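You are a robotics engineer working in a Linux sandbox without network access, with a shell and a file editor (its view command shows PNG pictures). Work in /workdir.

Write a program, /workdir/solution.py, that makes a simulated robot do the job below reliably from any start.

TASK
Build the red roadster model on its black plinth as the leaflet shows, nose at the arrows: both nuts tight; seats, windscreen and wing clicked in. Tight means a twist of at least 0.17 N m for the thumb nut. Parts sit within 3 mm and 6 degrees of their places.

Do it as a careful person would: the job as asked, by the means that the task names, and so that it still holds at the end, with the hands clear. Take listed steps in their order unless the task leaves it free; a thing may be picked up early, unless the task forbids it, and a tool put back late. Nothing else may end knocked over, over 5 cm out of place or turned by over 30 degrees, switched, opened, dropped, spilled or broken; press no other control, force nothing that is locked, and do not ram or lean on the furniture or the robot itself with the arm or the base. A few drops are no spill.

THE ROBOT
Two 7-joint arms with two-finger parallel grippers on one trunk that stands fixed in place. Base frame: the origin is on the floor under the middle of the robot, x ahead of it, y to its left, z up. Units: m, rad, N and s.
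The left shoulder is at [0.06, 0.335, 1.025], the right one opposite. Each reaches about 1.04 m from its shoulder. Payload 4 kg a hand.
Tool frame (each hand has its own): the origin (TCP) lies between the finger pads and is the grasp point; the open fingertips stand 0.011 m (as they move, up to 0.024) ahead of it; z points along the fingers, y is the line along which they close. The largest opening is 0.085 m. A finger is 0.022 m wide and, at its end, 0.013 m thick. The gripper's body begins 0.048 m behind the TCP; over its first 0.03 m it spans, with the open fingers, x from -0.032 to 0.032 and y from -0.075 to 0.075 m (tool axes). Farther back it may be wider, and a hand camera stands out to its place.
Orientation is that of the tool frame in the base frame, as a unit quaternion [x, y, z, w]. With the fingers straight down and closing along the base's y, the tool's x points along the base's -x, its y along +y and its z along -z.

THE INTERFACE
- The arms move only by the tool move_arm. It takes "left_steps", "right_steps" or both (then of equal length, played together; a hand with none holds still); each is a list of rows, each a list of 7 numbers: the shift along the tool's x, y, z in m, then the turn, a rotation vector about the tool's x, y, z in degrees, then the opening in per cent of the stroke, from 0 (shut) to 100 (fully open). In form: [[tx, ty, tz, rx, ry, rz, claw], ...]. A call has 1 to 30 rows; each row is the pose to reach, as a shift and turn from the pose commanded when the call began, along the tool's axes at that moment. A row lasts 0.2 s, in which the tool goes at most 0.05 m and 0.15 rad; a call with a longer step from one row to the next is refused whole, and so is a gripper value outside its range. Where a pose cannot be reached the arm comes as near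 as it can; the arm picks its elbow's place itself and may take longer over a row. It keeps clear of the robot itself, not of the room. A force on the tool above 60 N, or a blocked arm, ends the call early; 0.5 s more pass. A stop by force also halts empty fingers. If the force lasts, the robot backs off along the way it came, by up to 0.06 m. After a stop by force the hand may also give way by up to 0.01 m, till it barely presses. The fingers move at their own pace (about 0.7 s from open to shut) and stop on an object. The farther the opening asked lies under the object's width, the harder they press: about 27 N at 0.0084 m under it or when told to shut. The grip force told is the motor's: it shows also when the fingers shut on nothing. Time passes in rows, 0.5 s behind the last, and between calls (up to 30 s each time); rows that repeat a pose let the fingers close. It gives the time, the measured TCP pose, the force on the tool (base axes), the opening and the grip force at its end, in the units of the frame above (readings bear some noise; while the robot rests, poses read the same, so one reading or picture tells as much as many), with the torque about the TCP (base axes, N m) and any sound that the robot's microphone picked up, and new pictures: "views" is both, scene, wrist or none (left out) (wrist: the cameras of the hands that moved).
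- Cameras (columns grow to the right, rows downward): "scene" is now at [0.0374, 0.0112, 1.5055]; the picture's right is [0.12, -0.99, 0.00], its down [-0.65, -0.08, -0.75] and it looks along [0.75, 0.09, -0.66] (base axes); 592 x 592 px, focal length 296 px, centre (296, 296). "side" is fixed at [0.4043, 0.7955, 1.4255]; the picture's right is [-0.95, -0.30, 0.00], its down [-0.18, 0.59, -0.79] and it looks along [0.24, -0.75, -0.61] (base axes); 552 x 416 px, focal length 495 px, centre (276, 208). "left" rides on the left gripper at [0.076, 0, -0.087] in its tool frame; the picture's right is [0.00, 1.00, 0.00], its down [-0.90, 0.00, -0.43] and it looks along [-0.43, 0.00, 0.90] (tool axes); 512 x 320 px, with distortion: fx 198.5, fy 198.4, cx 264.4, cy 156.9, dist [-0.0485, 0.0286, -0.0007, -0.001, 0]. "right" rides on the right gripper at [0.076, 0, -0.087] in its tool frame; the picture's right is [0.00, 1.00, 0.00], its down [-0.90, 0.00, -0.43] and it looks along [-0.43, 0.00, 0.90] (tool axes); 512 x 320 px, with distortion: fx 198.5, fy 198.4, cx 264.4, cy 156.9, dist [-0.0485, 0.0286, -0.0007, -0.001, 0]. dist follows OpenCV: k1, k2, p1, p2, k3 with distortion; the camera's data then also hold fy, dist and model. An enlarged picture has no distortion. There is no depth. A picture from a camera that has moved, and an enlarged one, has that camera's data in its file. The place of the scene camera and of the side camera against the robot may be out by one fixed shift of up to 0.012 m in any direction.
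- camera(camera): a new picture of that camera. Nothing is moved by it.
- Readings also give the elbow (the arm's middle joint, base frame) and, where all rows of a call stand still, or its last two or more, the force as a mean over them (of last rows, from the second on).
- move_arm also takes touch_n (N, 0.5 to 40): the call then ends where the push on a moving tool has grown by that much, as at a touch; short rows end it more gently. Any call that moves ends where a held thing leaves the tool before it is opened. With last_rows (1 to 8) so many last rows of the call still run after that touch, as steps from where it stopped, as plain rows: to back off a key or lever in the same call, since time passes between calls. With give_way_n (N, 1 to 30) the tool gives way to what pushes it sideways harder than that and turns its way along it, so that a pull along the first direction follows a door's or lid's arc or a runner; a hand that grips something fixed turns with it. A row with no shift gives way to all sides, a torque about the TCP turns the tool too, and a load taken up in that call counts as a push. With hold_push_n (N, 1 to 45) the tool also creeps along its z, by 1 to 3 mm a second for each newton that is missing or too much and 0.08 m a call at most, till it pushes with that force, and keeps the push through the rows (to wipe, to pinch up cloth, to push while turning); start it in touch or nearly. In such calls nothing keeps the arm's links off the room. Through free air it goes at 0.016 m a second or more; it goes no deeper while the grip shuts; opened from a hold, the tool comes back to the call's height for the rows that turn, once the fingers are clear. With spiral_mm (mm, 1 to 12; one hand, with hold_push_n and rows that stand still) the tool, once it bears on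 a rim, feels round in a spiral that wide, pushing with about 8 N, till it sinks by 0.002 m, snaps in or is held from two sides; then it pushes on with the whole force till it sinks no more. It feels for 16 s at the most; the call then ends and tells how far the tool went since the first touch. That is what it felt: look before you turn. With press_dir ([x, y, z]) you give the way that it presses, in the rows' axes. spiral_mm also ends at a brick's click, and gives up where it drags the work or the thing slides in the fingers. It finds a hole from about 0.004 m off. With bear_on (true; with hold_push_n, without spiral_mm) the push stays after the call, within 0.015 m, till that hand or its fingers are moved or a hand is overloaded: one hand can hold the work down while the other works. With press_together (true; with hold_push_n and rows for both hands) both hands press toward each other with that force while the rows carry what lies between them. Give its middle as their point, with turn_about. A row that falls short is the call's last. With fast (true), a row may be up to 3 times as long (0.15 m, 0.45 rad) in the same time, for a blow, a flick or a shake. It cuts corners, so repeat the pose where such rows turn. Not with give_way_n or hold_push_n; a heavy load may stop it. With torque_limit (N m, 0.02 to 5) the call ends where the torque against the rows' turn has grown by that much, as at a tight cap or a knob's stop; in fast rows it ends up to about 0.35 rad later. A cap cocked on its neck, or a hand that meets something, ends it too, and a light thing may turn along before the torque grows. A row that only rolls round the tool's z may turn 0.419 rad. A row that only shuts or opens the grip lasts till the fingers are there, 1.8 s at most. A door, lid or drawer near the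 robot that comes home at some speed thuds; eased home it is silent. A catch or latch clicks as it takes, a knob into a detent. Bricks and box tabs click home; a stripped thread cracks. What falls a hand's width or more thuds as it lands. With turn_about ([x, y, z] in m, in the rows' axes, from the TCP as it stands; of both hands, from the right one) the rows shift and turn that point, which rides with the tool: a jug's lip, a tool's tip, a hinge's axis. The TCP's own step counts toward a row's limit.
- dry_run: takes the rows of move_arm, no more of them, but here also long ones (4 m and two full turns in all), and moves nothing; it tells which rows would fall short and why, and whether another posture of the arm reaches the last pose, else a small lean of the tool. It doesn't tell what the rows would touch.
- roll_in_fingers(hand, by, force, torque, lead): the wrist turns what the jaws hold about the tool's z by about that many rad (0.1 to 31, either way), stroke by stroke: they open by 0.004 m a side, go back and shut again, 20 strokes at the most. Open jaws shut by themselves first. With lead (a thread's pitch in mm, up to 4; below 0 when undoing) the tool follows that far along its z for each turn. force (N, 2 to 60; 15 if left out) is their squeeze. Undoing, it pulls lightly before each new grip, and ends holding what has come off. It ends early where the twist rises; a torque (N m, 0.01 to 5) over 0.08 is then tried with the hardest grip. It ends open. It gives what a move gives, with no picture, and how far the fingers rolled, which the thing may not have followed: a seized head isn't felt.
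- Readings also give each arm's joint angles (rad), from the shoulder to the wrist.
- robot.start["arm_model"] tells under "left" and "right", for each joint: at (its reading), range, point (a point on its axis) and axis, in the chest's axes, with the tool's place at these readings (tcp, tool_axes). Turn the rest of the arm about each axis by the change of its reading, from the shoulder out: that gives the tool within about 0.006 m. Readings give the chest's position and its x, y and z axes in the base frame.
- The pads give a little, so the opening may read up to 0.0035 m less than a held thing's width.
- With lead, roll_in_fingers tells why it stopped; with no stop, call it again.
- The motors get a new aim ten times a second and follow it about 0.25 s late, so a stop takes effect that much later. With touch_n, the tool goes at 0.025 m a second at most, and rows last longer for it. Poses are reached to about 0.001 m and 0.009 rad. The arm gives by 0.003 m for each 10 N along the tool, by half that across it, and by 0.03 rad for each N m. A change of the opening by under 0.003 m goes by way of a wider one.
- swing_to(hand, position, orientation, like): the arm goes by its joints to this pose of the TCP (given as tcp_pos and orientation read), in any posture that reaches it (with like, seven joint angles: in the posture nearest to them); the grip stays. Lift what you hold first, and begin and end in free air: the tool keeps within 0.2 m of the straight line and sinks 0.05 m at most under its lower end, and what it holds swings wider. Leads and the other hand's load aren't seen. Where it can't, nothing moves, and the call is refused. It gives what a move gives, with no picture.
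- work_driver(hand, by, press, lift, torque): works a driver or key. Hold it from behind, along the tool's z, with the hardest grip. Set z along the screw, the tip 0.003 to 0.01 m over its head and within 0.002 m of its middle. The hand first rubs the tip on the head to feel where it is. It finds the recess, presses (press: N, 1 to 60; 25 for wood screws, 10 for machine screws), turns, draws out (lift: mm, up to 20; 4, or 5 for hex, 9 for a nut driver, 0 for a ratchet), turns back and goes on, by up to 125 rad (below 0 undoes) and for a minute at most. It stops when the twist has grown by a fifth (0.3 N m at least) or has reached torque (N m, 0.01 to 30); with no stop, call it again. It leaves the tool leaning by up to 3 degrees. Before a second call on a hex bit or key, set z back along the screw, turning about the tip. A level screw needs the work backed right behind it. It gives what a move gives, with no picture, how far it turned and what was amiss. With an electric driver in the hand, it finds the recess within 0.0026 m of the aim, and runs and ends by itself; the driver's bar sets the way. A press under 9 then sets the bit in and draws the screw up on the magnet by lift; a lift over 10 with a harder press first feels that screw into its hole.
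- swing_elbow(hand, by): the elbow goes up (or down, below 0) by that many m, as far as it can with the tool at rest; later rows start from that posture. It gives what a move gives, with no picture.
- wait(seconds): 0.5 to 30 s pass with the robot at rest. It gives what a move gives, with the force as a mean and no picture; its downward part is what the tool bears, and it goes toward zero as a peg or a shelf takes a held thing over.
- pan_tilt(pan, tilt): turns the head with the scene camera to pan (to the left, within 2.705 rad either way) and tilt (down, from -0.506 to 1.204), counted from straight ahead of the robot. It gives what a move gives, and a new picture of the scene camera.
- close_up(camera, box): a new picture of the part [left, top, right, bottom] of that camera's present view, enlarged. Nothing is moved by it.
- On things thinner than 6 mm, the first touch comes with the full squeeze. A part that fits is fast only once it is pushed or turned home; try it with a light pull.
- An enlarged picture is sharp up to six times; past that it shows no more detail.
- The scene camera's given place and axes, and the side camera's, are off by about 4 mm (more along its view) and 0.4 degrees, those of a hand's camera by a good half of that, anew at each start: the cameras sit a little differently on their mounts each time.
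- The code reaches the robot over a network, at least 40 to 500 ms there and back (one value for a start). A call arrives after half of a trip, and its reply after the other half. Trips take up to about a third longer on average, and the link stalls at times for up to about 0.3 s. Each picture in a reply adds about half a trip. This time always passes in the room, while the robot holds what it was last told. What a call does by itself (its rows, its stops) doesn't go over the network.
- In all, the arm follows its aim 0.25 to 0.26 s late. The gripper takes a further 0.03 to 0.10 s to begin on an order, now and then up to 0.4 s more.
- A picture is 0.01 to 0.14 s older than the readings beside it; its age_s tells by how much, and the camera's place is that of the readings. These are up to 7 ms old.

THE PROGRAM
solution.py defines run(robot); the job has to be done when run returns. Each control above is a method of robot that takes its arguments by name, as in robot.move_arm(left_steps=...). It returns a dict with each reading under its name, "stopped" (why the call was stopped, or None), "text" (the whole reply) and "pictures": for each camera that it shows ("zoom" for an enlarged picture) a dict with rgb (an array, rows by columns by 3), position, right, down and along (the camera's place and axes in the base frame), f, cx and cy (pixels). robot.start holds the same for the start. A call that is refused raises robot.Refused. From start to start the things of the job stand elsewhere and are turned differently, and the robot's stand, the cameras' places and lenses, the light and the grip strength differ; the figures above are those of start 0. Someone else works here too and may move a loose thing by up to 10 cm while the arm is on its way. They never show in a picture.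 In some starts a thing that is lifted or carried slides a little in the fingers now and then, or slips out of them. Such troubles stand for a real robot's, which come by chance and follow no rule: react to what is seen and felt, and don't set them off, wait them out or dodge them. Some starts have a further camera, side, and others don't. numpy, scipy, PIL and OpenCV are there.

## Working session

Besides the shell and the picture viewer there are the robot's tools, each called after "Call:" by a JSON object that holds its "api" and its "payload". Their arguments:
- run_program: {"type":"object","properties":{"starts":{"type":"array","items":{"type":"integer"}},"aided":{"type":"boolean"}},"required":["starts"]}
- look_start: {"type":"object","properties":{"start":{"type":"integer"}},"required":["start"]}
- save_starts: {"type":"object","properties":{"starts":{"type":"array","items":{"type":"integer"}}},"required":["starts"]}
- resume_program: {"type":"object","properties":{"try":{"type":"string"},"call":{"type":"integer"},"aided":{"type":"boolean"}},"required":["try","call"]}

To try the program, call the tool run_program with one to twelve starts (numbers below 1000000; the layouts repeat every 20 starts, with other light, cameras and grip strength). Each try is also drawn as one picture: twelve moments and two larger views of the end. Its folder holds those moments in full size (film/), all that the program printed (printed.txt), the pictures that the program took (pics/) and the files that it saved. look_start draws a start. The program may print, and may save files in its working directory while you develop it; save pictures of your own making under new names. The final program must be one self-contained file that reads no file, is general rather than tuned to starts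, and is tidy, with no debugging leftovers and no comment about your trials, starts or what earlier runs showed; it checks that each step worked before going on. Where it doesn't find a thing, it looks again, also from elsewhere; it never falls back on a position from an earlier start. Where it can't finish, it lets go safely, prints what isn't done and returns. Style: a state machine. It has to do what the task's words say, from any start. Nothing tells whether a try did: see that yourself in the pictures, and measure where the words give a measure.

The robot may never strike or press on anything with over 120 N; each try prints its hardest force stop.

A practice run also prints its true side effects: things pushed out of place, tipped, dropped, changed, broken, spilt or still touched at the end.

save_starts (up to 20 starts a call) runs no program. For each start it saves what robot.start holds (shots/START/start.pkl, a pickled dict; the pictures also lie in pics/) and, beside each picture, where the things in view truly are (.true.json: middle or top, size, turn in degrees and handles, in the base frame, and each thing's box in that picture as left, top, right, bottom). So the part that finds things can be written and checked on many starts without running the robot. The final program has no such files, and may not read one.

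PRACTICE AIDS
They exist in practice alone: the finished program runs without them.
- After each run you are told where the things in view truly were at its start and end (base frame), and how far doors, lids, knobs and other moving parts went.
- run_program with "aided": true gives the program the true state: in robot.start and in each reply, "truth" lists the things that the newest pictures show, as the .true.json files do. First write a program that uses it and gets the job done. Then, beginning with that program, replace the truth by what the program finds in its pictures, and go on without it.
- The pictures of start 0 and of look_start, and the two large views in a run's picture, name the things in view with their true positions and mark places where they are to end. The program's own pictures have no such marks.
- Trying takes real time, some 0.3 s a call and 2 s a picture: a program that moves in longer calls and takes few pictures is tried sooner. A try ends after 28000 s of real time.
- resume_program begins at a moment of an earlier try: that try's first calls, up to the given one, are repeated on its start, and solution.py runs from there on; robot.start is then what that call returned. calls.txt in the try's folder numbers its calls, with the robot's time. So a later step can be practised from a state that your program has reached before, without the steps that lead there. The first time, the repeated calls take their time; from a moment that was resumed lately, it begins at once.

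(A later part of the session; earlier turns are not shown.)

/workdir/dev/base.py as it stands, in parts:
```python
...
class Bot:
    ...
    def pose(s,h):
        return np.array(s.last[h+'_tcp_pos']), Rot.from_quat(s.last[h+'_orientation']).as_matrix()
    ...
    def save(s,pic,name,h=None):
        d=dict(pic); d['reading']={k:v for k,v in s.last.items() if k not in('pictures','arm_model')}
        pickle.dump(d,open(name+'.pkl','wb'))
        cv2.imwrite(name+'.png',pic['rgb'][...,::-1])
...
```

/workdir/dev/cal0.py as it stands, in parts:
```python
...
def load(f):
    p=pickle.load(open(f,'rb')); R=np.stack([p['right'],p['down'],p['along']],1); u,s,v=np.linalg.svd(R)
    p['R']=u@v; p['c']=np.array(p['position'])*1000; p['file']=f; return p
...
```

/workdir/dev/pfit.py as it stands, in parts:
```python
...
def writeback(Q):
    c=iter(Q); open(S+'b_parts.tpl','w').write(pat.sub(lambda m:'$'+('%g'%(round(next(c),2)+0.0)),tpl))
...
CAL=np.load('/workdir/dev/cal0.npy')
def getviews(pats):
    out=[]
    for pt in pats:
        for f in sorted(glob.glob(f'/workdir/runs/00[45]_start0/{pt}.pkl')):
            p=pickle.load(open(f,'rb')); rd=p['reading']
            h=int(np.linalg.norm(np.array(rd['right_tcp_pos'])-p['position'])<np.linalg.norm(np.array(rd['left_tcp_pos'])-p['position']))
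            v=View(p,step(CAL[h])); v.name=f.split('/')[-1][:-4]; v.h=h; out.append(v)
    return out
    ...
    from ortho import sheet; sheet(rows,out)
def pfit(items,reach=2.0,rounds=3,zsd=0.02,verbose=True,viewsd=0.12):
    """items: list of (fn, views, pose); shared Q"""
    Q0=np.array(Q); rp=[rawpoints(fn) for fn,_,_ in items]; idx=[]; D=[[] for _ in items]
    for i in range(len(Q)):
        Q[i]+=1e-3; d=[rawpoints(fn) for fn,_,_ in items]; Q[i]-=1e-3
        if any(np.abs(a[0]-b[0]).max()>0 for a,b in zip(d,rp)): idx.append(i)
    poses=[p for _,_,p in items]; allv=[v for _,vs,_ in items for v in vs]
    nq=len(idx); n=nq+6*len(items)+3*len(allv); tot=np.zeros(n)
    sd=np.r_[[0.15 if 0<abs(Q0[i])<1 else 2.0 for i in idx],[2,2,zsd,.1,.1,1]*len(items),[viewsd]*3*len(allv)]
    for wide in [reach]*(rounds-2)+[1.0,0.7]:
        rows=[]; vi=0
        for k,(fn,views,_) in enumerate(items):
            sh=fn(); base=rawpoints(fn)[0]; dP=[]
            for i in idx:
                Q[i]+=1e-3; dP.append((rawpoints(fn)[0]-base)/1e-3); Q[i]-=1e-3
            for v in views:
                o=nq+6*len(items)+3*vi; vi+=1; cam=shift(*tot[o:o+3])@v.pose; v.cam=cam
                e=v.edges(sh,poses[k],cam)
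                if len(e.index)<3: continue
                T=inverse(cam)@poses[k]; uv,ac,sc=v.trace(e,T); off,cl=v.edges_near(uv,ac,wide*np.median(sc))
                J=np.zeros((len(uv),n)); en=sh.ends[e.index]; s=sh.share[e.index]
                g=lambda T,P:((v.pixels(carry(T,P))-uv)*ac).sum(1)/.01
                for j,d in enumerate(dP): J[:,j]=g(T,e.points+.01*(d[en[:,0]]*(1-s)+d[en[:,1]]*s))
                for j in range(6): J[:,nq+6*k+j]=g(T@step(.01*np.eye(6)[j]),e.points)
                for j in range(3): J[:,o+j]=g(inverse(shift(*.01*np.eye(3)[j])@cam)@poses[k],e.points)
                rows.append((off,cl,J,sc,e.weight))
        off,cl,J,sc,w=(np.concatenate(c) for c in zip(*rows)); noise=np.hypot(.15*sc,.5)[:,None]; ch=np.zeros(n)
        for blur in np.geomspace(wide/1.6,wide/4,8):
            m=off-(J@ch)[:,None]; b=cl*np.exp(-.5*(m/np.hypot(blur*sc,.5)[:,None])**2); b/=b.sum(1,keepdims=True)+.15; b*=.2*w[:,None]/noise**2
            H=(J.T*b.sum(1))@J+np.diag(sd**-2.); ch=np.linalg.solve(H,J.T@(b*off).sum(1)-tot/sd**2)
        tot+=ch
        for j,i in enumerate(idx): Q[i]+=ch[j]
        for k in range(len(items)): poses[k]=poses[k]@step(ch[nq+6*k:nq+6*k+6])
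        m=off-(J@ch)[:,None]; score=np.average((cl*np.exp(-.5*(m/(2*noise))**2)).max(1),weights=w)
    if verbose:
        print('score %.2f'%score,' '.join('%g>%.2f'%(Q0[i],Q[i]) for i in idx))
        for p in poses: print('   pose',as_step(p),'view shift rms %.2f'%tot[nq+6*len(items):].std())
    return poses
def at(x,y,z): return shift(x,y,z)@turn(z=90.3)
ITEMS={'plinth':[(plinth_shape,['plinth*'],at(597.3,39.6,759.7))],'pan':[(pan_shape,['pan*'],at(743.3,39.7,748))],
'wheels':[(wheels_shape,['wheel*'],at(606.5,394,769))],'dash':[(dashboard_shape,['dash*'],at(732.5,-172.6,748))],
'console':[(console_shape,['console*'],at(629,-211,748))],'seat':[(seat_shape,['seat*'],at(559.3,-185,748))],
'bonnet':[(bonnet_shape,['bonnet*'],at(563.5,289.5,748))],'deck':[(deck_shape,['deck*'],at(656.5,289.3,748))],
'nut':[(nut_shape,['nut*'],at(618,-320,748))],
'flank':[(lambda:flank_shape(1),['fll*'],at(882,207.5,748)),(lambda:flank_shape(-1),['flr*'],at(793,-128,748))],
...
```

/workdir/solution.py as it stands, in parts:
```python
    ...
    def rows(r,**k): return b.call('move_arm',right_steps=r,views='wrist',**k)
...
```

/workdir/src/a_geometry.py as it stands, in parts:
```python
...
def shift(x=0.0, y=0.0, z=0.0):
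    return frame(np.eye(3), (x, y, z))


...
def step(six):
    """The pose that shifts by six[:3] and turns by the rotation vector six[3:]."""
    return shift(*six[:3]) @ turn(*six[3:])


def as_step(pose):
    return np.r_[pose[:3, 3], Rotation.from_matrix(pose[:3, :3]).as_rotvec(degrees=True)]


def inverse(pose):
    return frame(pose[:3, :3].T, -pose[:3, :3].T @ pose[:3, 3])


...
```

View /tmp/m.png

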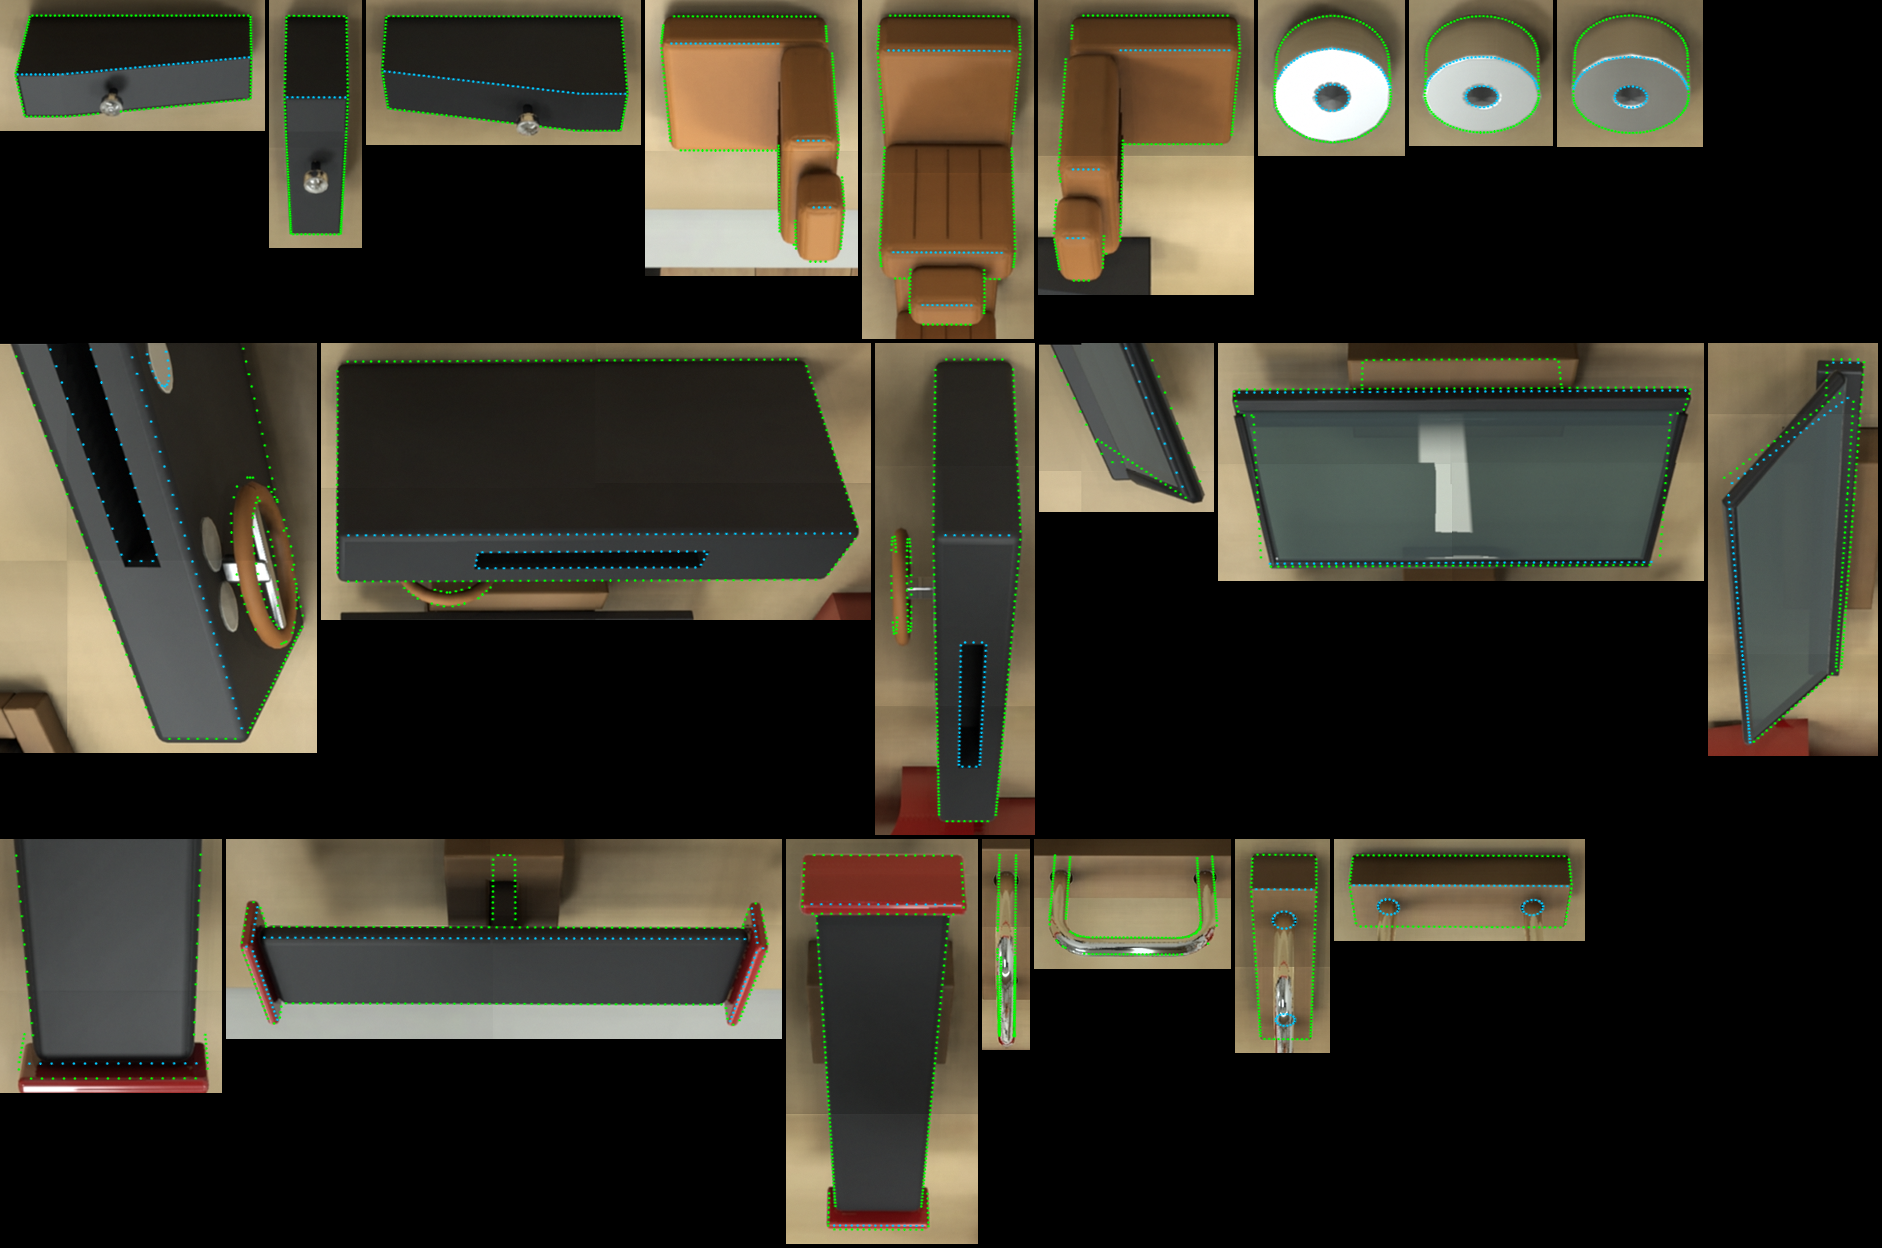

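```bash
cd /workdir; python3 - <<'EOF'
s=open('src/b_parts.tpl').read()
s=s.replace("""    sill, width, pane = $3.7, $44, $43
    foot_x, foot_z, top_x, top_z = $0, $3.3, $-16.5, $25
    corners = [(x + dx, y, z) for x, z in ((foot_x, foot_z), (top_x, top_z))
               for y in (-pane, pane) for dx in (-0.01, 0.01)]
""","""    sill, width = $3.7, $44
    foot, top = ($0, $43, $3.3), ($-17, $39.5, $25)
    corners = [(x + dx, side * y, z) for x, y, z in (foot, top)
               for side in (1, -1) for dx in (-0.01, 0.01)]
""")
s=s.replace("-$7.3, $7.3, -2.3","-7.3, 7.3, -2.3").replace("$-12.5, $22.5, $29","$-12.7, $23.5, $32.5").replace("half, width, top, hole = $8, $30, $10, $20","half, width, top, hole = $8, $30, $12, $20")
open('src/b_parts.tpl','w').write(s)
s=open('dev/pfit.py').read()
s=s.replace("            p=pickle.load(open(f,'rb')); rd=p['reading']\n","            if any(b in f for b in BAD): continue\n            p=pickle.load(open(f,'rb')); rd=p['reading']\n")
s=s.replace("def getviews","BAD=['dash_-180_40','screen_-180_40','wing_-180_40','console_-180_40','flr0_-180','flr1_-180','flr0_-270','flr1_-270','flr2_-270','pan_f_0_0','pan_m_0_0','pan_r_0_0','pan_f_90','pan_m_90','pan_r_90']\ndef getviews")
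s=s.replace("n=nq+6*len(items)+3*len(allv);","n=nq+6*len(items)+3*len(allv)+14;").replace("[viewsd]*3*len(allv)]","[viewsd]*3*len(allv),[calsd*a for a in(2,2,2,.3,.3,.3,fsd)]*2]").replace("viewsd=0.12)","viewsd=0.12,calsd=1e-4,fsd=1e-6)")
s=s.replace("cam=shift(*tot[o:o+3])@v.pose; v.cam=cam","oc=n-14+7*v.h; cam=shift(*tot[o:o+3])@v.pose@step(tot[oc:oc+6]); v.cam=cam; v.f0=getattr(v,'f0',v.f); v.f=v.f0*(1+tot[oc+6]/100); v.o=o")
s=s.replace("                rows.append((off,cl,J,sc,e.weight))","                for j in range(6): J[:,oc+j]=g(inverse(cam@step(.01*np.eye(6)[j]))@poses[k],e.points)\n                J[:,oc+6]=((uv-v.centre)*ac).sum(1)/100\n                rows.append((off,cl,J.astype(np.float32),sc,e.weight))")
s=s.replace("    return poses\n","    pfit.tot=tot\n    return poses\n").replace("tot[nq+6*len(items):].std()","tot[nq+6*len(items):-14].std()")
s=s.replace("zsd=0.02,","zsd=None,").replace("[2,2,zsd,.1,.1,1]*len(items)","np.ravel([[2,2,z,.1,.1,1] for z in np.broadcast_to(zsd,len(items))])")
open('dev/pfit.py','w').write(s)
EOF
cat > /tmp/g.py <<'EOF'
import sys; sys.path.insert(0,'/workdir/dev')
from pfit import *
import pfit as P
names=['plinth','pan','bonnet','deck','wheels','stand','console','seat','dash','nut']
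it=[(fn,getviews(p),pose) for n in names for fn,p,pose in ITEMS[n]]
poses=P.pfit(it,reach=2.2,rounds=5,zsd=[2 if n in('plinth','wheels') else .1 for n in names],calsd=1,fsd=float(sys.argv[1]),viewsd=0.2)
t=P.pfit.tot; print(t[-14:].reshape(2,7))
for _,vs,_ in it:
    print(' | '.join(v.name+str(t[v.o:v.o+3]) for v in vs))
if len(sys.argv)>2:
    writeback(Q); np.save('/workdir/dev/cal0.npy',[as_step(step(CAL[h])@step(t[-14:].reshape(2,7)[h,:6])) for h in(0,1)])
EOF
time python3 /tmp/g.py 1
```

```text
score 0.81 158>159.57 72>71.50 68>66.90 10.5>10.82 5>6.09 2.6>2.92 2.9>2.96 70>71.19 130>130.77 154>155.29 57.3>58.07 10>10.21 27.3>27.87 53>53.79 21.7>21.77 26.8>27.34 24>24.94 24>23.99 22.5>22.42 27.3>27.42 27>23.09 3.4>3.43 -141.5>-142.92 141.5>142.74 -61>-60.15 62>61.49 36>34.64 79>78.35 -76>-76.12 -44>-42.29 115>115.42 141>142.14 -141.5>-142.80 -102>-102.13 122>121.38 -109>-108.24 -24>-22.29 12>7.23 9>10.99 50>49.53 44>43.87 12>13.25 -51>-51.20 44>43.87 12>13.27 27>26.57 32>31.90 11>12.36 -28>-25.25 -11>-9.35 9>10.01 91.3>91.37 -88.5>-88.09 14>13.65 67.5>66.46 -67.5>-67.19 47>46.94 61>61.89 21>21.92 2.5>2.00 22>21.63 5.5>5.92 6.7>6.89 44>45.32 42>42.98 20>20.39 2.2>2.29 -12.7>-13.02 23.5>24.02 32.5>33.06 8.4>9.21 34.5>35.72 24.3>24.88 5.3>5.88 20>20.73 15>15.59 14.5>14.88 4.5>4.50 23>23.00 13.7>14.44 13.7>14.35 7.5>7.85 -16.5>-16.22 17.5>18.63 10>10.55 -17>-17.15 -6.5>-6.25 41>41.48 -17>-18.10 -8.5>-9.33 51>52.54 -54>-58.39 20>20.12 21.5>22.08 22.7>23.19 22>21.42 19.5>20.63 16>15.27 10.5>9.17 54>51.80 4>3.83 -23>-25.97 12.5>12.92 28.5>29.67 27>27.90 1.3>2.16 3.3>3.41 -51>-51.18 16>16.02 20>20.10 22.5>22.55 25>25.12 26.3>26.86 26>26.80 24>24.43 51>52.49 21.5>21.90 25.5>26.55 12.5>12.79 28.5>29.77 45>46.50 20>19.96 22.8>23.61 2.8>2.88 2.8>2.82 3.3>3.40 -41.5>-41.56 -25.5>-24.98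 24>24.99 26.2>27.29 27>27.95 1.3>2.26 11.8>12.07 10.5>10.35 3.2>3.40 45.5>45.50 -42.3>-42.30 34>34.00 25.3>25.30 11.5>11.50 -89>-89.00 91.3>91.30 -145.3>-145.30 3.5>3.50 36>36.00 38>38.00 46>46.00 2.5>2.50 40.3>40.30 42>42.00 52>52.00 1.3>1.30 43.3>43.30 45>45.00 56.5>56.50 45.5>45.50 47.5>47.50 60>60.00 46.7>46.70 48.5>48.50 63>63.00 47.2>47.20 49>49.00 63.5>63.50 46>46.00 48>48.00 62.5>62.50 44.7>44.70 46.5>46.50 60>60.00 42.2>42.20 44>44.00 58>58.00 41.5>41.50 57>57.00 40.5>40.50 56.5>56.50 41>41.00 57>57.00 40.7>40.70 42.5>42.50 58>58.00 42.2>42.20 44>44.00 59.5>59.50 43>43.00 45>45.00 62>62.00 43.3>43.30 45.5>45.50 62.5>62.50 41.8>41.80 44>44.00 61.5>61.50 38.5>38.50 40.5>40.50 58>58.00 1>1.00 34.3>34.30 36>36.00 55>55.00 2.2>2.20 29.3>29.30 31>31.00 49>49.00 143.8>143.80 3.5>3.50 24>24.00 26>26.00 41>41.00 3>3.00 0.35>0.35 0.7>0.70 0.65>0.65 0.9>0.90 0.9>0.90 3.7>3.70 44>44.00 0>0.00 43>43.00 3.3>3.30 -17>-17.00 39.5>39.50 25>25.00 2.7>2.70 10.5>10.50 47.3>47.30 12.5>12.50 49.5>49.50 4>4.00 8.5>8.50 3.3>3.30 20>20.00 9>9.00 2.1>2.10 8>7.86 30>29.93 12>12.18 20>20.11
   pose [597.43  39.34 759.53  -0.05   0.03  90.02] view shift rms 0.16
   pose [743.42  39.71 747.92  -0.08  -0.    90.02] view shift rms 0.16
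   pose [563.51 292.64 747.98  -0.1    0.1   89.98] view shift rms 0.16
   pose [656.65 288.79 747.94  -0.01  -0.05  89.98] view shift rms 0.16
   pose [606.49 393.3  769.71  -0.05  -0.06  90.04] view shift rms 0.16
   pose [746.33 289.36 747.91  -0.01  -0.01  89.94] view shift rms 0.16
   pose [ 629.04 -210.75  747.92   -0.06   -0.06   90.  ] view shift rms 0.16
   pose [ 558.98 -185.42  747.97   -0.02   -0.07   90.01] view shift rms 0.16
   pose [ 732.95 -172.61  747.93    0.02   -0.08   90.02] view shift rms 0.16
   pose [ 618.04 -320.78  748.05   -0.08    0.01   90.1 ] view shift rms 0.16
[[ 0.37  1.42 -2.38  0.16 -0.16  0.27  0.09]
 [-0.12 -0.5  -3.93 -0.27  0.04  0.12  0.31]]
plinth_f_0_0[-0.2  -0.18 -0.22] | plinth_f_0_50[-0.44 -0.33 -0.17] | plinth_f_180_0[-0.07  0.02 -0.14] | plinth_f_270_45[-0.15 -0.12 -0.25] | plinth_f_90_45[-0.06 -0.05  0.05] | plinth_r_0_0[-0.21  0.05 -0.06] | plinth_r_0_50[-0.07  0.15  0.08] | plinth_r_180_0[ 0.19 -0.02  0.54] | plinth_r_270_45[-0.1  -0.29 -0.12] | plinth_r_90_45[-0.08  0.26  0.  ] | plinthR_-180_10[0.63 0.01 0.26] | plinthR_-270_40[0.29 0.38 0.  ] | plinthR_-90_30[ 0.33  0.03 -0.36] | plinthR_0_20[-0.05  0.09  0.38]
pan_f_0_50[ 0.06 -0.07 -0.14] | pan_f_180_0[-0.02 -0.16  0.14] | pan_f_270_45[-0.02 -0.42  0.16] | pan_m_0_50[ 0.18  0.11 -0.01] | pan_m_180_0[0.03 0.09 0.24] | pan_m_270_45[-0.02  0.1  -0.1 ] | pan_r_0_50[0.   0.07 0.01] | pan_r_180_0[-0.1   0.05  0.15] | pan_r_270_45[-0.12  0.23 -0.1 ]
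bonnet_0_0[-0.24  0.19  0.05] | bonnet_0_50[ 0.06 -0.25 -0.14] | bonnet_180_0[0.08 0.21 0.1 ] | bonnet_270_45[ 0.02 -0.13 -0.18] | bonnet_90_45[ 0.08 -0.05  0.22]
deck_0_0[-0.13 -0.21 -0.  ] | deck_0_50[0.16 0.13 0.07] | deck_180_0[-0.08  0.22 -0.03] | deck_270_45[ 0.21 -0.15 -0.  ] | deck_90_45[-0.16  0.01  0.2 ]
wheel_0_0[-0.03 -0.03  0.14] | wheel_0_50[ 0.07  0.22 -0.09] | wheel_180_0[ 0.12 -0.14  0.1 ] | wheel_270_45[-0.04 -0.07 -0.17] | wheel_90_45[-0.11  0.03  0.  ]
hoop_0_0[-0.19  0.04  0.03] | hoop_0_50[ 0.04 -0.01  0.01] | hoop_180_0[-0.04  0.04  0.04] | hoop_270_45[ 0.27 -0.25  0.15] | hoop_90_45[-0.07  0.2   0.13]
console_-180_0[ 0.18  0.02 -0.04] | console_-270_50[-0.17  0.11  0.14] | console_-90_50[ 0.02 -0.12  0.07] | console_0_0[-0.15 -0.06  0.06] | console_0_50[0.12 0.05 0.08]
seat_-180_0[ 0.04 -0.09 -0.08] | seat_-180_40[-0.09  0.17  0.16] | seat_-270_50[0.08 0.07 0.12] | seat_-90_50[ 0.02 -0.01 -0.07] | seat_0_0[-0.07 -0.01  0.04] | seat_0_50[ 0.01 -0.13 -0.05]
dash_-180_0[-0.19  0.06 -0.02] | dash_-270_50[ 0.04 -0.05  0.41] | dash_-90_50[ 0.04 -0.16  0.01] | dash_0_0[-0.09  0.04 -0.02] | dash_0_50[ 0.19  0.11 -0.09]
nut_-180_0[0.03 0.1  0.04] | nut_-180_40[-0.04 -0.15  0.16] | nut_-270_50[ 0.17 -0.03  0.02] | nut_-90_50[ 0.06  0.05 -0.2 ] | nut_0_0[-0.15  0.06  0.  ] | nut_0_50[-0.06 -0.02 -0.21]
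real	1m33.654s
user	2m1.167s
sys	0m12.790s
```

```bash
cd /workdir; ls -la . dev src runs; cat src/a_geometry.py
```

```text
.:
total 36
drwxr-xr-x  8 agent agent 4096 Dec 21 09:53 .
drwxr-xr-x 22 root  root  4096 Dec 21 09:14 ..
drwxr-xr-x  3 agent agent 4096 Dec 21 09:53 dev
drwxr-xr-x  2 agent agent 4096 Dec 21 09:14 pics
drwxr-xr-x  6 agent agent 4096 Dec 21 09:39 runs
drwxr-xr-x 22 agent agent 4096 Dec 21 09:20 shots
-rw-r--r--  1 agent agent 2177 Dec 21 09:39 solution.py
drwxr-xr-x  2 agent agent 4096 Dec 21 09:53 src
drwxr-xr-x  3 agent agent 4096 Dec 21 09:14 start0

dev:
total 44
drwxr-xr-x 3 agent agent 4096 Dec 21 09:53 .
drwxr-xr-x 8 agent agent 4096 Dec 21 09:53 ..
drwxr-xr-x 2 agent agent 4096 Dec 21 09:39 __pycache__
-rw-r--r-- 1 agent agent 5600 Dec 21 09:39 base.py
-rw-r--r-- 1 agent agent  224 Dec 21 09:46 cal0.npy
-rw-r--r-- 1 agent agent 2828 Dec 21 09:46 cal0.py
-rw-r--r-- 1 agent agent  638 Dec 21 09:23 mont.py
-rw-r--r-- 1 agent agent 1717 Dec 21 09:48 ortho.py
-rw-r--r-- 1 agent agent 6673 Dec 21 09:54 pfit.py

runs:
total 32
drwxr-xr-x 6 agent agent  4096 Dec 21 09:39 .
drwxr-xr-x 8 agent agent  4096 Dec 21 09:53 ..
drwxr-xr-x 4 agent agent  4096 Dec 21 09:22 002_start0
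drwxr-xr-x 4 agent agent  4096 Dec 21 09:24 003_start0
drwxr-xr-x 4 agent agent 12288 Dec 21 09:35 004_start0
drwxr-xr-x 4 agent agent  4096 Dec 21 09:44 005_start0

src:
total 40
drwxr-xr-x 2 agent agent 4096 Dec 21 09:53 .
drwxr-xr-x 8 agent agent 4096 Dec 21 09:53 ..
-rw-r--r-- 1 agent agent 9335 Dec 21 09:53 a_geometry.py
-rw-r--r-- 1 agent agent 9488 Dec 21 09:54 b_parts.tpl
-rw-r--r-- 1 agent agent 7228 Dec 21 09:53 c_vision.py
"""Builds the roadster model on its plinth.

Every part is known by its shape alone. The head camera proposes where a part lies, a hand
camera measures it by fitting the shape's edges, and the same fit tells how the part sits in
the fingers, where its place on the car is, and whether it has arrived there.

Lengths are in mm and angles in degrees. A pose is a 4 x 4 matrix. The frame of every part is
that of the car: x to the nose, y to the car's left, z up.
"""
import itertools
from dataclasses import dataclass, field

import cv2
import numpy as np
from scipy.spatial import ConvexHull
from scipy.spatial.transform import Rotation

# ---------------------------------------------------------------------------------------------
# Poses
# ---------------------------------------------------------------------------------------------

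UP = np.array([0.0, 0.0, 1.0])


def unit(v):
    v = np.asarray(v, float)
    return v / np.maximum(np.linalg.norm(v, axis=-1, keepdims=True), 1e-12)


def frame(axes, origin):
    pose = np.eye(4)
    pose[:3, :3], pose[:3, 3] = axes, origin
    return pose


def shift(x=0.0, y=0.0, z=0.0):
    return frame(np.eye(3), (x, y, z))


def turn(x=0.0, y=0.0, z=0.0):
    """The turn by a rotation vector."""
    return frame(cv2.Rodrigues(np.radians([x, y, z]))[0], (0, 0, 0))


def step(six):
    """The pose that shifts by six[:3] and turns by the rotation vector six[3:]."""
    return shift(*six[:3]) @ turn(*six[3:])


def as_step(pose):
    return np.r_[pose[:3, 3], Rotation.from_matrix(pose[:3, :3]).as_rotvec(degrees=True)]


def inverse(pose):
    return frame(pose[:3, :3].T, -pose[:3, :3].T @ pose[:3, 3])


def carry(pose, points):
    return np.asarray(points, float) @ pose[:3, :3].T + pose[:3, 3]


def apart(a, b, at=(0, 0, 0)):
    """How far two poses of a thing differ: mm at its point `at`, and degrees."""
    return (float(np.linalg.norm(carry(a, at) - carry(b, at))),
            float(np.linalg.norm(as_step(inverse(a) @ b)[3:])))


def heading(v):
    return float(np.degrees(np.arctan2(v[1], v[0])))


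# ---------------------------------------------------------------------------------------------
# Shapes
# ---------------------------------------------------------------------------------------------

RED, DARK, GREY, ORANGE, BROWN, CHROME = range(6)


class Solid:
    """A convex body: the hull of some points, grown all round by a radius."""

    def __init__(self, points, colour, radius=0.0, creases=True):
        self.points, self.colour, self.radius = np.array(points, float), colour, radius
        self.creases = creases

    def hull(self):
        """The bounding planes, and the edges as (corner, corner, normal, normal)."""
        hull = ConvexHull(self.points)
        normals, edges = hull.equations[:, :3], []
        for face, (corners, neighbours) in enumerate(zip(hull.simplices, hull.neighbors)):
            for k, other in enumerate(neighbours):
                if face < other and normals[face] @ normals[other] < 0.99999:
                    edges.append((corners[k - 1], corners[k - 2], normals[face], normals[other]))
        keep = np.unique(hull.equations.round(4), axis=0, return_index=True)[1]
        return hull.equations[keep] - [0, 0, 0, self.radius], edges


class Mark:
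    """A line drawn on a surface, or the rim of a hole in it."""

    def __init__(self, points, normal=UP):
        self.points, self.normal = np.array(points, float), np.array(normal, float)


def box(x0, x1, y0, y1, z0, z1, colour, radius=0.0):
    spans = [(min(a, b) + radius, max(a, b) - radius) for a, b in ((x0, x1), (y0, y1), (z0, z1))]
    return Solid(list(itertools.product(*spans)), colour, radius)


def circle(centre, radius, axis=2, n=24):
    angles = np.linspace(0, 2 * np.pi, n + 1)
    points = np.tile(np.array(centre, float), (n + 1, 1))
    points[:, axis - 2] += radius * np.cos(angles)
    points[:, axis - 1] += radius * np.sin(angles)
    return points


def lathe(centre, axis, rings, colour, n=24):
    """A turned body; rings are (place along the axis, radius)."""
    return Solid(np.vstack([circle(centre + at * np.eye(3)[axis], radius, axis, n)[1:]
                            for at, radius in rings]), colour)


def tube(path, radius, colour):
    core = 0.01 * np.array([(1, 1, 1), (1, -1, -1), (-1, 1, -1), (-1, -1, 1)])
    return [Solid(np.vstack([a + core, b + core]), colour, radius, creases=False)
            for a, b in zip(path, path[1:])]


def loft(sections, colour):
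    return [Solid(np.vstack(pair), colour) for pair in zip(sections, sections[1:])]


def outline(x0, x1, y0, y1, z0, z1=None):
    z1 = z0 if z1 is None else z1
    return Mark([(x0, y0, z0), (x1, y0, z1), (x1, y1, z1), (x0, y1, z0), (x0, y0, z0)])


class Shape:
    """Solids and marks, with points sampled along every edge that can show in a picture."""

    def __init__(self, solids, marks=(), spacing=1.5):
        self.solids, self.marks = solids, marks
        hulls = [solid.hull() for solid in solids]
        self.planes = np.vstack([planes for planes, _ in hulls])
        self.starts = np.cumsum([0] + [len(planes) for planes, _ in hulls[:-1]])
        lines, first = [], 0
        for solid, (_, edges) in zip(solids, hulls):
            lines += [(first + i, first + j, *n1, *n2, solid.radius, solid.colour,
                       solid.creases and n1 @ n2 < 0.8) for i, j, n1, n2 in edges]
            first += len(solid.points)
        self.corners = np.vstack([solid.points for solid in solids])
        for mark in marks:
            lines += [(first + i, first + i + 1, *mark.normal, *mark.normal, 0, CHROME, True)
                      for i in range(len(mark.points) - 1)]
            first += len(mark.points)
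        points = np.vstack([self.corners] + [mark.points for mark in marks])
        lines = np.array(lines, float)
        ends = lines[:, :2].astype(int)
        lengths = np.linalg.norm(points[ends[:, 1]] - points[ends[:, 0]], axis=1)
        counts = np.where(lengths < 0.3, 0, np.ceil(lengths / spacing)).astype(int)
        share = np.concatenate([(np.arange(n) + 0.5) / max(n, 1) for n in counts])[:, None]
        lines, ends = np.repeat(lines, counts, 0), np.repeat(ends, counts, 0)
        at = points[ends[:, 0]] * (1 - share) + points[ends[:, 1]] * share
        n1, n2, radius = lines[:, 2:5], lines[:, 5:8], lines[:, 8:9]
        bare = (np.all(n1 == n2, axis=1) | (np.minimum(self.gap(at + (radius + 0.4) * n1),
                                                       self.gap(at + (radius + 0.4) * n2)) > 0.1))
        self.ends, self.share, self.at = ends[bare], share[bare], at[bare]
        self.tangent = unit(points[self.ends[:, 1]] - points[self.ends[:, 0]])
        self.n1, self.n2, self.radius = n1[bare], n2[bare], radius[bare]
        self.colour, self.crease = lines[bare, 9].astype(int), lines[bare, 10] > 0
        self.centre = (self.corners.min(0) + self.corners.max(0)) / 2
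        self.size = np.ptp(self.corners, axis=0)

    def gap(self, points):
        """About how far each point is from the shape; below zero inside it."""
        heights = points @ self.planes[:, :3].T + self.planes[:, 3]
        return np.maximum.reduceat(heights, self.starts, axis=1).min(axis=1)

    def hides(self, points, eye):
        """Whether the shape lies between each point and the eye."""
        rays = eye - points
        height = points @ self.planes[:, :3].T + self.planes[:, 3]
        slope = rays @ self.planes[:, :3].T
        slope[np.abs(slope) < 1e-9] = 1e-9
        cross = -height / slope
        enter = np.maximum.reduceat(np.where(slope < 0, cross, 0.0), self.starts, axis=1)
        leave = np.minimum.reduceat(np.where(slope > 0, cross, 1.0), self.starts, axis=1)
        return (enter < leave).any(axis=1)

    def edges_seen(self, eye, screens=()):
        """The edge points that an eye sees; screens are (shape, pose) in this shape's frame."""
        sight = unit(eye - self.at)
        facing1, facing2 = (self.n1 * sight).sum(1), (self.n2 * sight).sum(1)
        rim = facing1 * facing2 < 0
        index = np.flatnonzero(rim | (self.crease & (np.minimum(facing1, facing2) > 0.12)))
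        rim, sight, tangent = rim[index], sight[index], self.tangent[index]
        mean = unit(self.n1[index] + self.n2[index])
        across = np.cross(tangent, sight)
        long_enough = np.linalg.norm(across, axis=1) > 0.25
        across = unit(across) * np.sign((across * mean).sum(1, keepdims=True))
        outward = np.where(rim[:, None], across, mean)
        points = self.at[index] + self.radius[index] * outward
        probes = points + outward * (0.3 + 0.5 * self.radius[index]) + 0.3 * sight
        seen = long_enough & ~self.hides(probes, eye)
        for shape, pose in screens:
            back = inverse(pose)
            seen[seen] = ~shape.hides(carry(back, probes[seen]), carry(back, eye))
        weight = np.where(rim, 1.0, 0.6 / (1 + 3 * self.radius[index, 0]))
        return Edges(index[seen], points[seen], tangent[seen], outward[seen], rim[seen],
                     weight[seen])


@dataclass
class Edges:
    index: np.ndarray
    points: np.ndarray
    tangent: np.ndarray
    outward: np.ndarray
    rim: np.ndarray
    weight: np.ndarray

    def pick(self, which):
        return Edges(*(values[which] for values in vars(self).values()))
```

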